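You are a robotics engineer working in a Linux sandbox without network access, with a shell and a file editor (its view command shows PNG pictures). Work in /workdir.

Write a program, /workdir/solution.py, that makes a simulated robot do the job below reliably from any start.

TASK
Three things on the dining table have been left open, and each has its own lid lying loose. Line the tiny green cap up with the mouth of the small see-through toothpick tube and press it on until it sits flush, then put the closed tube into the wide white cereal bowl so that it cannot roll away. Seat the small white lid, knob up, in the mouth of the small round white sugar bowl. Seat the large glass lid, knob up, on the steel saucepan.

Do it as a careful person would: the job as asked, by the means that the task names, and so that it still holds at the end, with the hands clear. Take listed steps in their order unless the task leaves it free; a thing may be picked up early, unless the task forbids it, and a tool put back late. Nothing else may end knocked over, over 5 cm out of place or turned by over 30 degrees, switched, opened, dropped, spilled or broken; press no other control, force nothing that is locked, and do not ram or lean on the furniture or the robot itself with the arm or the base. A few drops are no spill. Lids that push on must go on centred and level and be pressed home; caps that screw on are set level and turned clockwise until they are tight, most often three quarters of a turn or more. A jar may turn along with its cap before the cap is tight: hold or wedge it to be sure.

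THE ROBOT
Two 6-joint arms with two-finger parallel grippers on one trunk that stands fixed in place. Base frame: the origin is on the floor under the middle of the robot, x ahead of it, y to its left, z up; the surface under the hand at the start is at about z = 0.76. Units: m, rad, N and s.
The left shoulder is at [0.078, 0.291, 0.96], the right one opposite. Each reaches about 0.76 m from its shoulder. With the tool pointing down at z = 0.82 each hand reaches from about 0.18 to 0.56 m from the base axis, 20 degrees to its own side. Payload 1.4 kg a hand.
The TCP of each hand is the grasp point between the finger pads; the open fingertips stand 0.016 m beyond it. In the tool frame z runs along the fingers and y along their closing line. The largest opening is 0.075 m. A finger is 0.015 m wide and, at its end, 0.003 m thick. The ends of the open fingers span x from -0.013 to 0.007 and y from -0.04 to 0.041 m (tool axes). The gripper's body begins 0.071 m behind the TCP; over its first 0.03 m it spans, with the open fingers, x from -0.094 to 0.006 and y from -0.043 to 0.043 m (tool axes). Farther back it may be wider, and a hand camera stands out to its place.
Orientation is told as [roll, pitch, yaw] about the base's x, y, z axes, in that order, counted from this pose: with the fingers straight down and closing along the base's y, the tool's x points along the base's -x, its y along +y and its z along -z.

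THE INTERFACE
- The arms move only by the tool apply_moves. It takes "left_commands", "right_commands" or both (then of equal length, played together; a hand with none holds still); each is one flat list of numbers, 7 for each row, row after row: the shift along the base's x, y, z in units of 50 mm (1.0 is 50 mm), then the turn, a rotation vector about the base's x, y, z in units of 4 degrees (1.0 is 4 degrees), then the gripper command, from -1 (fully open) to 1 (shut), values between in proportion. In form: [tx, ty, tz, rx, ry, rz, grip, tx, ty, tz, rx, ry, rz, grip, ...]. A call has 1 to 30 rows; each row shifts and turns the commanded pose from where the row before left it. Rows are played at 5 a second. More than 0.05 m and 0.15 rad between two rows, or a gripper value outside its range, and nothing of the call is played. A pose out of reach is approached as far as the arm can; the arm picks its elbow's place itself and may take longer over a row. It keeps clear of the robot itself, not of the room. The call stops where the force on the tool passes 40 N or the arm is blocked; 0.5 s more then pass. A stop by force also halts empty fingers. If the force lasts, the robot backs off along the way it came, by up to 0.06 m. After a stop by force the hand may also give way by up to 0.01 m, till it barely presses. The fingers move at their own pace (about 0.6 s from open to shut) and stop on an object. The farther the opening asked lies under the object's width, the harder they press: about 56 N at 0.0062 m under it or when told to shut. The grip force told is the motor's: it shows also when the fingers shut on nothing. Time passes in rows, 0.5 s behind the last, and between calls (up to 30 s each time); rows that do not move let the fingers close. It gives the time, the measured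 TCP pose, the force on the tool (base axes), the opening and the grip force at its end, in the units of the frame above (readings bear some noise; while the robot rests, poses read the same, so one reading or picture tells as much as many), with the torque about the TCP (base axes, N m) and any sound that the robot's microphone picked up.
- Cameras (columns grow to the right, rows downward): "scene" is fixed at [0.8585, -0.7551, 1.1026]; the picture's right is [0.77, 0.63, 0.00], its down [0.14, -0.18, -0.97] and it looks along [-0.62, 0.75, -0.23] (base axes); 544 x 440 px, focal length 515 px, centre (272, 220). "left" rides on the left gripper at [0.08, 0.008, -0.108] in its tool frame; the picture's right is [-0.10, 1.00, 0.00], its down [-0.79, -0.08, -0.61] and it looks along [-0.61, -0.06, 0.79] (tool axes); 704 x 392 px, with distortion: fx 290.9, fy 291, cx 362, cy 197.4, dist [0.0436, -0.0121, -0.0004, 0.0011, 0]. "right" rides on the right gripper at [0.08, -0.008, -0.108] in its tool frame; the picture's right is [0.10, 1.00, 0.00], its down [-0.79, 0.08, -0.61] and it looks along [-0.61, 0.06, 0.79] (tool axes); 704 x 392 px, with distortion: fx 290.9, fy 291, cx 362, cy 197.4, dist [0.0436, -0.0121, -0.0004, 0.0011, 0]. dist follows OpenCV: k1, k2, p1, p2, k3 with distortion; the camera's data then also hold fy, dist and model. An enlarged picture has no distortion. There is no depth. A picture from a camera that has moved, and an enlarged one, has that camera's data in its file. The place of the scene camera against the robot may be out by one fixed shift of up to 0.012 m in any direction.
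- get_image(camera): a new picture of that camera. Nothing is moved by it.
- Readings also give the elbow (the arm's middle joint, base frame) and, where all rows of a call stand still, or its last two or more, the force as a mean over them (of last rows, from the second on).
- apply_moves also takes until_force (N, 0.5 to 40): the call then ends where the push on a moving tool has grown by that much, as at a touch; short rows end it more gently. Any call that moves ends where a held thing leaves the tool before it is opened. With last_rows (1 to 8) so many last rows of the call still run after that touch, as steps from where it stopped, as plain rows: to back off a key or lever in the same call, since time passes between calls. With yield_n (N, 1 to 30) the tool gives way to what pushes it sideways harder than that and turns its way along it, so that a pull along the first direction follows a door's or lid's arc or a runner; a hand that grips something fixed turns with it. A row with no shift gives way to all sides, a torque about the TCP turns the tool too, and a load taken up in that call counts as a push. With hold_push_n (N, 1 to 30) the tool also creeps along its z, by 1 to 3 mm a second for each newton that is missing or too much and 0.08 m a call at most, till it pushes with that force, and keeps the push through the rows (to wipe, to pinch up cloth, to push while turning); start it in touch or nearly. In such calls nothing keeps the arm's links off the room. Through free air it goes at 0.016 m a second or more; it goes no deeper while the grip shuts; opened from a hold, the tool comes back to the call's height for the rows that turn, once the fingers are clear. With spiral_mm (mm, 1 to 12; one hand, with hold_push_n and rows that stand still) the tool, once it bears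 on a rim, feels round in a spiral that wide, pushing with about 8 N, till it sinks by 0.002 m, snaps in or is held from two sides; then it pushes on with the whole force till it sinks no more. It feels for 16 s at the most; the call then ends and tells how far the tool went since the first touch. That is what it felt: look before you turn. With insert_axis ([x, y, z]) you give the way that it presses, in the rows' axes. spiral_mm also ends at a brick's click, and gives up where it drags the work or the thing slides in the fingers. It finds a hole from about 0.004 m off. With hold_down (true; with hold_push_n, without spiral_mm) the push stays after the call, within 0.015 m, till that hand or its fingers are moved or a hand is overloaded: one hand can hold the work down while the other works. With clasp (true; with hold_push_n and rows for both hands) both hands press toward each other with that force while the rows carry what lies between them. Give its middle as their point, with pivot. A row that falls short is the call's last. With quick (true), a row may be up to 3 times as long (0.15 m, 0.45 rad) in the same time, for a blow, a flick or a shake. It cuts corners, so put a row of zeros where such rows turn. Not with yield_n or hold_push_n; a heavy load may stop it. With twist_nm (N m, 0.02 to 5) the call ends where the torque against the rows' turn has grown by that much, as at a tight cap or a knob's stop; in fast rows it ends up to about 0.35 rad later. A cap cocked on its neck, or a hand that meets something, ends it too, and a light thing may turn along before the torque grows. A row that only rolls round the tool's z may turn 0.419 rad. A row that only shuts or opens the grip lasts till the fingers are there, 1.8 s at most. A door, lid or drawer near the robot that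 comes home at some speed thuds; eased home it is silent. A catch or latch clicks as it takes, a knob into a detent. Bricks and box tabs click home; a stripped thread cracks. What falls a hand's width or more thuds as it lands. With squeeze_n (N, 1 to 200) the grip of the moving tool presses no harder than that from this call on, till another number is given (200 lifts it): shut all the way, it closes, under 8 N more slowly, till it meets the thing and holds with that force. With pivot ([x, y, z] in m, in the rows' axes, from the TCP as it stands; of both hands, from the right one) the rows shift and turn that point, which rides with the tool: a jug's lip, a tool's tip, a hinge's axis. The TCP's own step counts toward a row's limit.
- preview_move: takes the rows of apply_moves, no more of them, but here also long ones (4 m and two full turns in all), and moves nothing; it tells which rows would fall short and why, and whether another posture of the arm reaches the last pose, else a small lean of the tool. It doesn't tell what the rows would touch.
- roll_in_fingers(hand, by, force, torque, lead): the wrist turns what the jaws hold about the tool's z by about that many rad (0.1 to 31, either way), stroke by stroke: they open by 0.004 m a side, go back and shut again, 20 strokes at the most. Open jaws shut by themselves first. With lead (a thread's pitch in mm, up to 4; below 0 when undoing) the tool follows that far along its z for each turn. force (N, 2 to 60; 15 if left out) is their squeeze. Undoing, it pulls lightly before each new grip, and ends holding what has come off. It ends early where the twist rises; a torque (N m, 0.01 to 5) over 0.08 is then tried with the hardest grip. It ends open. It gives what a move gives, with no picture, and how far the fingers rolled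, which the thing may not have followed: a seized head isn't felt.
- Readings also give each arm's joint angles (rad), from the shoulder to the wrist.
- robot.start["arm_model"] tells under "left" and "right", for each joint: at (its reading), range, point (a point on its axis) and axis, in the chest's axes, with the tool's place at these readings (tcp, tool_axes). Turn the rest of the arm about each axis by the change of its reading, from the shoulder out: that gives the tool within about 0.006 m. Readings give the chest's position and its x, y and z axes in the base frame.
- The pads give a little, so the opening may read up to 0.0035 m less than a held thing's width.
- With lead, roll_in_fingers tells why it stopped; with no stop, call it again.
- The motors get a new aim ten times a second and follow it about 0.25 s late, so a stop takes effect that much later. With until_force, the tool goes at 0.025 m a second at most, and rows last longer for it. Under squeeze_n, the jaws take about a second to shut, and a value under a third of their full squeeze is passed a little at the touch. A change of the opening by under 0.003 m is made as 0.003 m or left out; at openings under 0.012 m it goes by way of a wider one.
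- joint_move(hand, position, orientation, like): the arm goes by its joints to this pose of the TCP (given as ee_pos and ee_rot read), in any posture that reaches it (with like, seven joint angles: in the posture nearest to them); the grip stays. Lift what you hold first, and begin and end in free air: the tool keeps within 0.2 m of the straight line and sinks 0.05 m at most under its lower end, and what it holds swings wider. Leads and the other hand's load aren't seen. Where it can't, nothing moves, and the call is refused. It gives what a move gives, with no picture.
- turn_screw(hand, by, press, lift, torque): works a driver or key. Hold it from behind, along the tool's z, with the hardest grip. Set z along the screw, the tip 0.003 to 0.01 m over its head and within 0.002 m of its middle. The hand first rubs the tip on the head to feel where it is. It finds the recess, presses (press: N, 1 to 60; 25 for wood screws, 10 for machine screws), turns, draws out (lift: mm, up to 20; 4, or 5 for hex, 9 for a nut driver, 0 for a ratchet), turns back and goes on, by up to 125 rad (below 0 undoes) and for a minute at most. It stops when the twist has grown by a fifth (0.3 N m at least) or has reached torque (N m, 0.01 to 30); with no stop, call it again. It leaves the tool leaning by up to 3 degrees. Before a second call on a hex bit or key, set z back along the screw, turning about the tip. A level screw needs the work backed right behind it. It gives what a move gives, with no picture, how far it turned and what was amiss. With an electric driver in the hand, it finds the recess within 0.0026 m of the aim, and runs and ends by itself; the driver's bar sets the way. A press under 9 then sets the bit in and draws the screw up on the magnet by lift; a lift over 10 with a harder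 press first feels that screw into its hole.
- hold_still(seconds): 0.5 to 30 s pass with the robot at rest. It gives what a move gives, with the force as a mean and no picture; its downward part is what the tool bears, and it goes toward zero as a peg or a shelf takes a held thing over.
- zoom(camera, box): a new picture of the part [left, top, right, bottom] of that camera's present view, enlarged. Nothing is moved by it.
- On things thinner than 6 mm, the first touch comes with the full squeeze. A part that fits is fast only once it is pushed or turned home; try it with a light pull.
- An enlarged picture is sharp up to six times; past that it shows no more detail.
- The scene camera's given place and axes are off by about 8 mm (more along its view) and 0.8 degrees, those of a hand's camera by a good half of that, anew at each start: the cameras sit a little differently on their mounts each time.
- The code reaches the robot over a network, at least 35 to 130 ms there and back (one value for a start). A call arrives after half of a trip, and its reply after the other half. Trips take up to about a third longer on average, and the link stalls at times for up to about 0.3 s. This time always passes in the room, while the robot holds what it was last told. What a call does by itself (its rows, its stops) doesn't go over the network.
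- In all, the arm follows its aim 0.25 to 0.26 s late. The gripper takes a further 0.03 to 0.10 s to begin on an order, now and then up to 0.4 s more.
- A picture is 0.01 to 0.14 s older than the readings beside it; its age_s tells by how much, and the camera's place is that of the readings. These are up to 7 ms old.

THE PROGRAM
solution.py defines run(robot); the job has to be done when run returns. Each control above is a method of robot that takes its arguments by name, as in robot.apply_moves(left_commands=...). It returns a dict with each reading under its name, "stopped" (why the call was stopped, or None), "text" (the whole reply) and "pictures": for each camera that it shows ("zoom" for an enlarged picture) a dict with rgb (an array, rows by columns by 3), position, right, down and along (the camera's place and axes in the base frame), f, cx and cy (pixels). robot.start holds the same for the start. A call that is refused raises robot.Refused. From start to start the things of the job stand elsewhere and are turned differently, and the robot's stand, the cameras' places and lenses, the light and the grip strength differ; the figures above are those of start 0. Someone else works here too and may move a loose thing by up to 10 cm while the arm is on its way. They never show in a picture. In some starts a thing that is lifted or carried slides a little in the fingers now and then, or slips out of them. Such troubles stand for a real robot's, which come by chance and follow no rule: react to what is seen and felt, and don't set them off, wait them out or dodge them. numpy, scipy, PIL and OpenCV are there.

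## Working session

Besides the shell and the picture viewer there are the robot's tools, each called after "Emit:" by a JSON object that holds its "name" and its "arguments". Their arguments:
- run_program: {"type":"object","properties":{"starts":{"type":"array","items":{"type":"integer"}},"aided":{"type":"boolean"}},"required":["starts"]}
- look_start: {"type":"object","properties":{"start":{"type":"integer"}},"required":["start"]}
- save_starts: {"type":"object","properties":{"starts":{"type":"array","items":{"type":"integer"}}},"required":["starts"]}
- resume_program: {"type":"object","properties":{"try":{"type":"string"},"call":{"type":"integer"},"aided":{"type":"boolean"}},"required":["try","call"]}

Start 0 reads:
clock: 0.0
left_ee_pos: [0.2955, 0.1569, 1.0197]
left_ee_rot: [0.0, -0.007, 0.0]
left_ft_force: [0.5, -0.6, 0.1]
left_wrist_torque: [-0.01, -0.03, 0.02]
left_opening: 0.075
left_finger_force: 0.1
left_joint angles: [0.475, 0.168, 0.0, 1.485, 1.484, 1.574, 0.475]
left_elbow: [0.117, 0.2709, 1.22]
right_ee_pos: [0.2727, -0.4495, 1.0163]
right_ee_rot: [-0.014, 0.0, -0.005]
right_ft_force: [0.1, -0.2, 0.2]
right_wrist_torque: [0.0, -0.01, -0.01]
right_opening: 0.075
right_finger_force: 0.1
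right_joint angles: [-0.522, 0.098, 0.0, 1.58, 1.459, 1.583, -0.515]
right_elbow: [0.1001, -0.3229, 1.2229]
chest position: [-0.0002, 0.0002, 0.96]
chest axes: [[1.0, 0.0004, 0.0], [-0.0004, 1.0, 0.0], [0.0, 0.0, 1.0]]
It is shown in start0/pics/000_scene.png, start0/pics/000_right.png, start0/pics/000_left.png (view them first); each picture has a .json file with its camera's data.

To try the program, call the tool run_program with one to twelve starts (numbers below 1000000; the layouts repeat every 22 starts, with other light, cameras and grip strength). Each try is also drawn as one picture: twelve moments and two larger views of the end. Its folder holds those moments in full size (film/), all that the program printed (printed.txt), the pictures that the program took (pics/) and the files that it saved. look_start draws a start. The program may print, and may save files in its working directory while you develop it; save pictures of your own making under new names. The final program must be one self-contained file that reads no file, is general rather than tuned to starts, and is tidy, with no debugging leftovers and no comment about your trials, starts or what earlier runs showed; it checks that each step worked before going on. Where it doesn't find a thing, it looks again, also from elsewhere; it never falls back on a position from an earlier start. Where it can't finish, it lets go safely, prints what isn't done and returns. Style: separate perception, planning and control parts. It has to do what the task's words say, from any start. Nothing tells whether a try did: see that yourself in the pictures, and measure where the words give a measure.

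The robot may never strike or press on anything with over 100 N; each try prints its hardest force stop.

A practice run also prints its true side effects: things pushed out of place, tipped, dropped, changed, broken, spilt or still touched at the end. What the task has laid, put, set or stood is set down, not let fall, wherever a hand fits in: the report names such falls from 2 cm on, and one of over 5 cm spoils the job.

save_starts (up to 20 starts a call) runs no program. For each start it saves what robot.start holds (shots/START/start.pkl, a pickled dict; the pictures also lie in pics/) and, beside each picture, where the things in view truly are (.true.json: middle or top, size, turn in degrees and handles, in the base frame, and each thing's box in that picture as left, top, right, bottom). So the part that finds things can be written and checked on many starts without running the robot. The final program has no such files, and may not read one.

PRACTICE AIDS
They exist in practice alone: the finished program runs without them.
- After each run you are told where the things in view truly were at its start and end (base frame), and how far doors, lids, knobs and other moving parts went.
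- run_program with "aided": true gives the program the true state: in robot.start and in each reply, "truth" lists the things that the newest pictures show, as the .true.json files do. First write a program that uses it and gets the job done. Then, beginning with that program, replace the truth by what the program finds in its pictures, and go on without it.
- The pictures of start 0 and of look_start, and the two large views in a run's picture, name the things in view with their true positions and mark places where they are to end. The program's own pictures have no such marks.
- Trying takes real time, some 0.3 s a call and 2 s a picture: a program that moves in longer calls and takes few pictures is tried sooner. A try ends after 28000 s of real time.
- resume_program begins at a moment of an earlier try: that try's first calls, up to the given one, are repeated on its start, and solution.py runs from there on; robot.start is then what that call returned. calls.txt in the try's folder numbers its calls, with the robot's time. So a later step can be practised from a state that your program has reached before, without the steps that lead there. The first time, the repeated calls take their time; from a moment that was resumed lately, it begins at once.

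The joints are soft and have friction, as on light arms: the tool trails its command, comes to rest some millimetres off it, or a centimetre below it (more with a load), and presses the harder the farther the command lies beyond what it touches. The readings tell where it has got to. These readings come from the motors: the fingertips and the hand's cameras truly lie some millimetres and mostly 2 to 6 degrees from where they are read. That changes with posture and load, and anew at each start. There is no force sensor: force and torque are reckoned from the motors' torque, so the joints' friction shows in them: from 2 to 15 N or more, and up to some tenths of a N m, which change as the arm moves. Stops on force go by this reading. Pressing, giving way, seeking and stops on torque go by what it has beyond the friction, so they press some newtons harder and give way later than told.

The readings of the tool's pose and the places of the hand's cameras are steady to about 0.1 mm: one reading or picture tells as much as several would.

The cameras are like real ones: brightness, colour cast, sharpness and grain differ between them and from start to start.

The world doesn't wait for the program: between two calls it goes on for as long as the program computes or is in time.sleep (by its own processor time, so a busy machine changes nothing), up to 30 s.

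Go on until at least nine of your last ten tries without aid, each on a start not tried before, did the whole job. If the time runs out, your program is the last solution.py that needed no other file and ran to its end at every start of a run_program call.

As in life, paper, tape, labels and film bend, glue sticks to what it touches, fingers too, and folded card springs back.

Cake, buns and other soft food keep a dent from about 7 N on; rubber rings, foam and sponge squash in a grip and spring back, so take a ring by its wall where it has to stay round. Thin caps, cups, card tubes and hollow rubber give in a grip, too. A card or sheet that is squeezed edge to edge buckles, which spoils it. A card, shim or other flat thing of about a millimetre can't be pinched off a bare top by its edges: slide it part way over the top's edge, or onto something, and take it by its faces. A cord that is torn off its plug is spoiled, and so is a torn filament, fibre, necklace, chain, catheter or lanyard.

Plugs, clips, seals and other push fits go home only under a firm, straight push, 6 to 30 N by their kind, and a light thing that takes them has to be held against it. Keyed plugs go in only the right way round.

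```bash
cd /workdir; ls -laR . | head -50; cat start0/pics/*.json; nproc; free -g; python3 -c "import numpy, scipy, cv2, PIL; print(numpy.__version__, scipy.__version__, cv2.__version__, PIL.__version__)"; pip list 2>/dev/null
```

```text
.:
total 16
drwxr-xr-x  4 agent agent 4096 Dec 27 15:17 .
drwxr-xr-x 22 root  root  4096 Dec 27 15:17 ..
drwxr-xr-x  2 agent agent 4096 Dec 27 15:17 pics
drwxr-xr-x  3 agent agent 4096 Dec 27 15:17 start0

./pics:
total 8
drwxr-xr-x 2 agent agent 4096 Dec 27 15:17 .
drwxr-xr-x 4 agent agent 4096 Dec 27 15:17 ..

./start0:
total 12
drwxr-xr-x 3 agent agent 4096 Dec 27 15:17 .
drwxr-xr-x 4 agent agent 4096 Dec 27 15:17 ..
drwxr-xr-x 2 agent agent 4096 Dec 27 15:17 pics

./start0/pics:
total 960
drwxr-xr-x 2 agent agent   4096 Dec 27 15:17 .
drwxr-xr-x 3 agent agent   4096 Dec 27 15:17 ..
-rw-r--r-- 1 agent agent    277 Jan  1  1970 000_left.json
-rw-r--r-- 1 agent agent 334572 Jan  1  1970 000_left.png
-rw-r--r-- 1 agent agent    278 Jan  1  1970 000_right.json
-rw-r--r-- 1 agent agent 308158 Jan  1  1970 000_right.png
-rw-r--r-- 1 agent agent    197 Jan  1  1970 000_scene.json
-rw-r--r-- 1 agent agent 313169 Jan  1  1970 000_scene.png
{"position": [0.2146, 0.165, 1.1275], "right": [0.0982, 0.9952, 0.0012], "down": [0.7829, -0.0781, 0.6172], "along": [0.6143, -0.0596, -0.7868], "f": 290.9, "cx": 362.0, "cy": 197.4, "fy": 291.0, "dist": [0.0436, -0.0121, -0.0004, 0.0011, 0], "model": "radial", "age_s": 0.036}{"position": [0.1927, -0.4549, 1.1249], "right": [-0.0901, 0.9958, -0.0129], "down": [0.7875, 0.0792, 0.6112], "along": [0.6096, 0.0449, -0.7914], "f": 290.9, "cx": 362.0, "cy": 197.4, "fy": 291.0, "dist": [0.0436, -0.0121, -0.0004, 0.0011, 0], "model": "radial", "age_s": 0.02}{"position": [0.8585, -0.7551, 1.1026], "right": [0.7749,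 0.6321, 0.0], "down": [0.143, -0.1754, -0.9741], "along": [-0.6157, 0.7548, -0.2263], "f": 515.2, "cx": 272.0, "cy": 220.0, "age_s": 0.041}2
               total        used        free      shared  buff/cache   available
Mem:               3           0           3           0           0           3
Swap:              0           0           0
2.3.5 1.16.1 4.12.0 12.3.0
```

View /workdir/start0/pics/000_scene.png

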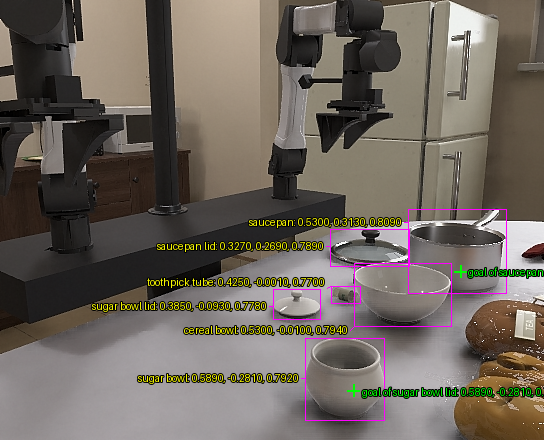

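View /workdir/start0/pics/000_left.png

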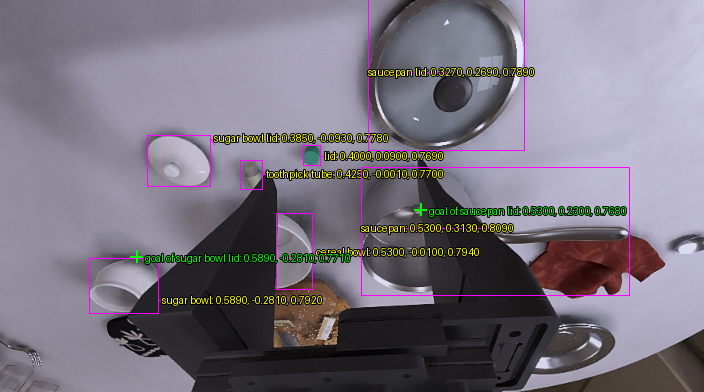

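View /workdir/start0/pics/000_right.png

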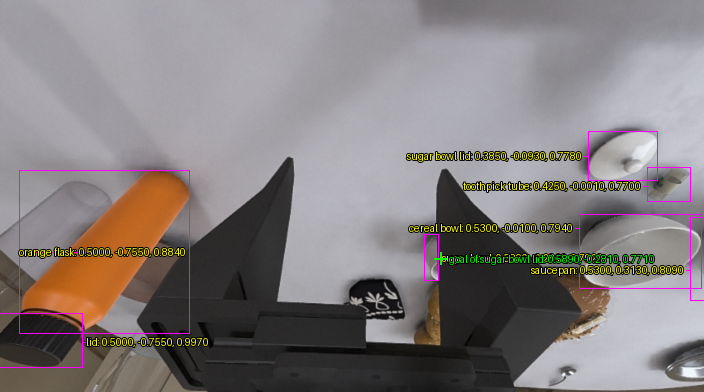

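Emit:
{"name": "save_starts", "arguments": {"starts": [0,1,2,3,4,5,6,7,8,9,10,11,12,13,14,15,16,17,18,19]}}

```text
shots/0: start.pkl, pics/000_scene.true.json, pics/000_right.true.json, pics/000_left.true.json
shots/1: start.pkl, pics/000_scene.true.json, pics/000_right.true.json, pics/000_left.true.json
shots/2: start.pkl, pics/000_scene.true.json, pics/000_right.true.json, pics/000_left.true.json
shots/3: start.pkl, pics/000_scene.true.json, pics/000_right.true.json, pics/000_left.true.json
shots/4: start.pkl, pics/000_scene.true.json, pics/000_right.true.json, pics/000_left.true.json
shots/5: start.pkl, pics/000_scene.true.json, pics/000_right.true.json, pics/000_left.true.json
shots/6: start.pkl, pics/000_scene.true.json, pics/000_right.true.json, pics/000_left.true.json
shots/7: start.pkl, pics/000_scene.true.json, pics/000_right.true.json, pics/000_left.true.json
shots/8: start.pkl, pics/000_scene.true.json, pics/000_right.true.json, pics/000_left.true.json
shots/9: start.pkl, pics/000_scene.true.json, pics/000_right.true.json, pics/000_left.true.json
shots/10: start.pkl, pics/000_scene.true.json, pics/000_right.true.json, pics/000_left.true.json
shots/11: start.pkl, pics/000_scene.true.json, pics/000_right.true.json, pics/000_left.true.json
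shots/12: start.pkl, pics/000_scene.true.json, pics/000_right.true.json, pics/000_left.true.json
shots/13: start.pkl, pics/000_scene.true.json, pics/000_right.true.json, pics/000_left.true.json
shots/14: start.pkl, pics/000_scene.true.json, pics/000_right.true.json, pics/000_left.true.json
shots/15: start.pkl, pics/000_scene.true.json, pics/000_right.true.json, pics/000_left.true.json
shots/16: start.pkl, pics/000_scene.true.json, pics/000_right.true.json, pics/000_left.true.json
shots/17: start.pkl, pics/000_scene.true.json, pics/000_right.true.json, pics/000_left.true.json
shots/18: start.pkl, pics/000_scene.true.json, pics/000_right.true.json, pics/000_left.true.json
shots/19: start.pkl, pics/000_scene.true.json, pics/000_right.true.json, pics/000_left.true.json
```

Emit:
{"name": "save_starts", "arguments": {"starts": [20,21,22,23,24,25,26,27,28,29,30,31,32,33,34,35,36,37,38,39]}}

```text
shots/20: start.pkl, pics/000_scene.true.json, pics/000_right.true.json, pics/000_left.true.json
shots/21: start.pkl, pics/000_scene.true.json, pics/000_right.true.json, pics/000_left.true.json
shots/22: start.pkl, pics/000_scene.true.json, pics/000_right.true.json, pics/000_left.true.json
shots/23: start.pkl, pics/000_scene.true.json, pics/000_right.true.json, pics/000_left.true.json
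shots/24: start.pkl, pics/000_scene.true.json, pics/000_right.true.json, pics/000_left.true.json
shots/25: start.pkl, pics/000_scene.true.json, pics/000_right.true.json, pics/000_left.true.json
shots/26: start.pkl, pics/000_scene.true.json, pics/000_right.true.json, pics/000_left.true.json
shots/27: start.pkl, pics/000_scene.true.json, pics/000_right.true.json, pics/000_left.true.json
shots/28: start.pkl, pics/000_scene.true.json, pics/000_right.true.json, pics/000_left.true.json
shots/29: start.pkl, pics/000_scene.true.json, pics/000_right.true.json, pics/000_left.true.json
shots/30: start.pkl, pics/000_scene.true.json, pics/000_right.true.json, pics/000_left.true.json
shots/31: start.pkl, pics/000_scene.true.json, pics/000_right.true.json, pics/000_left.true.json
shots/32: start.pkl, pics/000_scene.true.json, pics/000_right.true.json, pics/000_left.true.json
shots/33: start.pkl, pics/000_scene.true.json, pics/000_right.true.json, pics/000_left.true.json
shots/34: start.pkl, pics/000_scene.true.json, pics/000_right.true.json, pics/000_left.true.json
shots/35: start.pkl, pics/000_scene.true.json, pics/000_right.true.json, pics/000_left.true.json
shots/36: start.pkl, pics/000_scene.true.json, pics/000_right.true.json, pics/000_left.true.json
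shots/37: start.pkl, pics/000_scene.true.json, pics/000_right.true.json, pics/000_left.true.json
shots/38: start.pkl, pics/000_scene.true.json, pics/000_right.true.json, pics/000_left.true.json
shots/39: start.pkl, pics/000_scene.true.json, pics/000_right.true.json, pics/000_left.true.json
```

```bash
cd /workdir; ls shots/0 shots/0/pics; for c in scene left right; do python3 -m json.tool --compact shots/0/pics/000_$c.true.json; done; python3 -c "
import pickle
d=pickle.load(open('shots/0/start.pkl','rb'))
for k,v in d.items():
    if k=='pictures':
        for c,p in v.items(): print(c,{kk:(vv.shape if hasattr(vv,'shape') and vv.size>10 else vv) for kk,vv in p.items()})
    else: print(repr(k),v)
"
```

```text
shots/0:
pics
start.pkl

shots/0/pics:
000_left.json
000_left.png
000_left.true.json
000_right.json
000_right.png
000_right.true.json
000_scene.json
000_scene.png
000_scene.true.json
{"time_s":0.0,"things":[{"name":"sugar bowl lid","centre":[0.385,-0.093,0.778],"size":[0.078,0.078,0.036],"yaw":175.0,"tilt":0,"foot_top_z":[0.76,0.796],"handles":[[0.385,-0.093,0.792]],"box":[273,289,320,319]},{"name":"sugar bowl","centre":[0.589,-0.281,0.792],"size":[0.089,0.089,0.065],"yaw":4.0,"tilt":0,"foot_top_z":[0.76,0.825],"box":[305,338,384,420]},{"name":"toothpick tube","centre":[0.425,-0.001,0.77],"size":[0.021,0.021,0.05],"yaw":90.0,"tilt":90,"foot_top_z":[0.755,0.785],"box":[331,286,360,303]},{"name":"cereal bowl","centre":[0.53,-0.01,0.794],"size":[0.15,0.148,0.068],"yaw":90.0,"tilt":0,"foot_top_z":[0.76,0.828],"box":[354,263,451,326]},{"name":"saucepan lid","centre":[0.327,0.269,0.789],"size":[0.18,0.18,0.058],"yaw":7.0,"tilt":0,"foot_top_z":[0.76,0.818],"handles":[[0.327,0.269,0.812]],"box":[330,229,409,266]},{"name":"saucepan","centre":[0.53,0.313,0.809],"size":[0.344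,0.178,0.097],"yaw":90.0,"tilt":0,"foot_top_z":[0.76,0.857],"handles":[[0.53,0.423,0.845]],"box":[408,209,506,293]},{"name":"lid","centre":[0.4,0.09,0.769],"size":[0.022,0.022,0.018],"yaw":90.0,"tilt":0,"foot_top_z":[0.76,0.778]},{"name":"lid","centre":[0.5,-0.755,0.997],"size":[0.054,0.054,0.028],"yaw":90.0,"tilt":0,"foot_top_z":[0.983,1.011]},{"name":"orange flask","centre":[0.5,-0.755,0.884],"size":[0.07,0.07,0.248],"yaw":90.0,"tilt":0,"foot_top_z":[0.76,1.008]}]}
{"time_s":0.0,"things":[{"name":"sugar bowl lid","centre":[0.385,-0.093,0.778],"size":[0.078,0.078,0.036],"yaw":175.0,"tilt":0,"foot_top_z":[0.76,0.796],"handles":[[0.385,-0.093,0.792]],"box":[147,135,210,186]},{"name":"sugar bowl","centre":[0.589,-0.281,0.792],"size":[0.089,0.089,0.065],"yaw":4.0,"tilt":0,"foot_top_z":[0.76,0.825],"box":[89,258,158,313]},{"name":"toothpick tube","centre":[0.425,-0.001,0.77],"size":[0.021,0.021,0.05],"yaw":90.0,"tilt":90,"foot_top_z":[0.755,0.785],"box":[240,160,262,189]},{"name":"cereal bowl","centre":[0.53,-0.01,0.794],"size":[0.15,0.148,0.068],"yaw":90.0,"tilt":0,"foot_top_z":[0.76,0.828],"box":[276,213,312,289]},{"name":"saucepan lid","centre":[0.327,0.269,0.789],"size":[0.18,0.18,0.058],"yaw":7.0,"tilt":0,"foot_top_z":[0.76,0.818],"handles":[[0.327,0.269,0.812]],"box":[368,-4,524,150]},{"name":"saucepan","centre":[0.53,0.313,0.809],"size":[0.344,0.178,0.097],"yaw":90.0,"tilt":0,"foot_top_z":[0.76,0.857],"handles":[[0.53,0.423,0.845]],"box":[361,167,629,295]},{"name":"lid","centre":[0.4,0.09,0.769],"size":[0.022,0.022,0.018],"yaw":90.0,"tilt":0,"foot_top_z":[0.76,0.778],"box":[303,145,320,165]},{"name":"lid","centre":[0.5,-0.755,0.997],"size":[0.054,0.054,0.028],"yaw":90.0,"tilt":0,"foot_top_z":[0.983,1.011]},{"name":"orange flask","centre":[0.5,-0.755,0.884],"size":[0.07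,0.07,0.248],"yaw":90.0,"tilt":0,"foot_top_z":[0.76,1.008]}]}
{"time_s":0.0,"things":[{"name":"sugar bowl lid","centre":[0.385,-0.093,0.778],"size":[0.078,0.078,0.036],"yaw":175.0,"tilt":0,"foot_top_z":[0.76,0.796],"handles":[[0.385,-0.093,0.792]],"box":[588,131,657,180]},{"name":"sugar bowl","centre":[0.589,-0.281,0.792],"size":[0.089,0.089,0.065],"yaw":4.0,"tilt":0,"foot_top_z":[0.76,0.825],"box":[424,234,438,280]},{"name":"toothpick tube","centre":[0.425,-0.001,0.77],"size":[0.021,0.021,0.05],"yaw":90.0,"tilt":90,"foot_top_z":[0.755,0.785],"box":[647,167,690,201]},{"name":"cereal bowl","centre":[0.53,-0.01,0.794],"size":[0.15,0.148,0.068],"yaw":90.0,"tilt":0,"foot_top_z":[0.76,0.828],"box":[579,214,701,288]},{"name":"saucepan lid","centre":[0.327,0.269,0.789],"size":[0.18,0.18,0.058],"yaw":7.0,"tilt":0,"foot_top_z":[0.76,0.818],"handles":[[0.327,0.269,0.812]]},{"name":"saucepan","centre":[0.53,0.313,0.809],"size":[0.344,0.178,0.097],"yaw":90.0,"tilt":0,"foot_top_z":[0.76,0.857],"handles":[[0.53,0.423,0.845]],"box":[690,217,730,300]},{"name":"lid","centre":[0.4,0.09,0.769],"size":[0.022,0.022,0.018],"yaw":90.0,"tilt":0,"foot_top_z":[0.76,0.778]},{"name":"lid","centre":[0.5,-0.755,0.997],"size":[0.054,0.054,0.028],"yaw":90.0,"tilt":0,"foot_top_z":[0.983,1.011],"box":[-3,313,82,367]},{"name":"orange flask","centre":[0.5,-0.755,0.884],"size":[0.07,0.07,0.248],"yaw":90.0,"tilt":0,"foot_top_z":[0.76,1.008],"box":[19,170,189,333]}]}
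'stopped' None
'text' clock: 0.0
left_ee_pos: [0.2955, 0.1569, 1.0197]
left_ee_rot: [0.0, -0.007, 0.0]
left_ft_force: [0.5, -0.6, 0.1]
left_wrist_torque: [-0.01, -0.03, 0.02]
left_opening: 0.075
left_finger_force: 0.1
left_joint angles: [0.475, 0.168, 0.0, 1.485, 1.484, 1.574, 0.475]
left_elbow: [0.117, 0.2709, 1.22]
right_ee_pos: [0.2727, -0.4495, 1.0163]
right_ee_rot: [-0.014, 0.0, -0.005]
right_ft_force: [0.1, -0.2, 0.2]
right_wrist_torque: [0.0, -0.01, -0.01]
right_opening: 0.075
right_finger_force: 0.1
right_joint angles: [-0.522, 0.098, 0.0, 1.58, 1.459, 1.583, -0.515]
right_elbow: [0.1001, -0.3229, 1.2229]
chest position: [-0.0002, 0.0002, 0.96]
chest axes: [[1.0, 0.0004, 0.0], [-0.0004, 1.0, 0.0], [0.0, 0.0, 1.0]]
'clock' 0.0
'left_ee_pos' [0.2955, 0.1569, 1.0197]
'left_ee_rot' [0.0, -0.007, 0.0]
'left_ft_force' [0.5, -0.6, 0.1]
'left_wrist_torque' [-0.01, -0.03, 0.02]
'left_opening' 0.075
'left_finger_force' 0.1
'left_joint angles' [0.475, 0.168, 0.0, 1.485, 1.484, 1.574, 0.475]
'left_elbow' [0.117, 0.2709, 1.22]
'right_ee_pos' [0.2727, -0.4495, 1.0163]
'right_ee_rot' [-0.014, 0.0, -0.005]
'right_ft_force' [0.1, -0.2, 0.2]
'right_wrist_torque' [0.0, -0.01, -0.01]
'right_opening' 0.075
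'right_finger_force' 0.1
'right_joint angles' [-0.522, 0.098, 0.0, 1.58, 1.459, 1.583, -0.515]
'right_elbow' [0.1001, -0.3229, 1.2229]
'chest position' [-0.0002, 0.0002, 0.96]
'chest axes' [[1.0, 0.0004, 0.0], [-0.0004, 1.0, 0.0], [0.0, 0.0, 1.0]]
scene {'position': array([ 0.8585, -0.7551,  1.1026]), 'right': array([0.7749, 0.6321, 0.    ]), 'down': array([ 0.143 , -0.1754, -0.9741]), 'along': array([-0.6157,  0.7548, -0.2263]), 'f': 515.2, 'cx': 272.0, 'cy': 220.0, 'age_s': 0.041, 'rgb': (440, 544, 3)}
right {'position': array([ 0.1927, -0.4549,  1.1249]), 'right': array([-0.0901,  0.9958, -0.0129]), 'down': array([0.7875, 0.0792, 0.6112]), 'along': array([ 0.6096,  0.0449, -0.7914]), 'f': 290.9, 'cx': 362.0, 'cy': 197.4, 'fy': 291.0, 'dist': array([ 0.0436, -0.0121, -0.0004,  0.0011,  0.    ]), 'model': 'radial', 'age_s': 0.02, 'rgb': (392, 704, 3)}
left {'position': array([0.2146, 0.165 , 1.1275]), 'right': array([0.0982, 0.9952, 0.0012]), 'down': array([ 0.7829, -0.0781,  0.6172]), 'along': array([ 0.6143, -0.0596, -0.7868]), 'f': 290.9, 'cx': 362.0, 'cy': 197.4, 'fy': 291.0, 'dist': array([ 0.0436, -0.0121, -0.0004,  0.0011,  0.    ]), 'model': 'radial', 'age_s': 0.036, 'rgb': (392, 704, 3)}
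'arm_model' {'left': {'at': [0.47508, 0.16668, 0.0, 1.48545, 1.48405, 1.57394, 0.47525], 'range': [[-2.58309, 3.01942], [-1.53589, 2.05949], [0.0, 0.0], [0.03491, 3.05433], [-1.53589, 1.53589], [0.03491, 3.10669], [-2.05949, 2.05949]], 'point': [[0.06, 0.3, -0.0409], [0.0778, 0.2908, 0.0], [0.0778, 0.2908, 0.0], [0.1167, 0.2708, 0.2603], [0.3382, 0.1569, 0.3002], [0.3737, 0.1386, 0.2264], [0.3388, 0.1567, 0.1909]], 'axis': [[0.0, 0.0, -1.0], [0.4574, 0.8893, 0.0], [0.0, 0.0, 0.0], [0.4574, 0.8893, 0.0], [0.4574, 0.8893, 0.0], [0.8893, -0.4574, 0.0054], [-0.0062, -0.0003, 1.0]], 'slides': [False, False, False, False, False, False, False], 'tcp': [0.2956, 0.1568, 0.0596], 'tool_axes': [[-1.0, -0.0001, -0.0062], [-0.0001, 1.0, 0.0003], [0.0062, 0.0003, -1.0]]}, 'right': {'at': [-0.52185, 0.09704, 0.0, 1.57935, 1.45892, 1.58249, -0.51557], 'range': [[-2.58309, 3.01942], [-1.53589, 2.05949], [0.0, 0.0], [0.03491, 3.05433], [-1.53589, 1.53589], [0.03491, 3.10669], [-2.05949, 2.05949]], 'point': [[0.06, -0.3, -0.0409], [0.0773, -0.3099, 0.0], [0.0773, -0.3099, 0.0], [0.0995, -0.3227, 0.2628], [0.3162, -0.4473, 0.2966], [0.3508, -0.4673, 0.2228], [0.3166, -0.448, 0.1873]], 'axis': [[0.0, 0.0, 1.0], [0.4985, 0.8669, 0.0], [0.0, 0.0, 0.0], [0.4985, 0.8669, 0.0], [0.4985, 0.8669, 0.0], [-0.8669, 0.4985, -0.0063], [-0.0004, -0.0133, -0.9999]], 'slides': [False, False, False, False, False, False, False], 'tcp': [0.2725, -0.4495, 0.0563], 'tool_axes': [[-1.0, 0.0064, 0.0003], [0.0064, 0.9999, -0.0133], [-0.0004, -0.0133, -0.9999]]}}
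```

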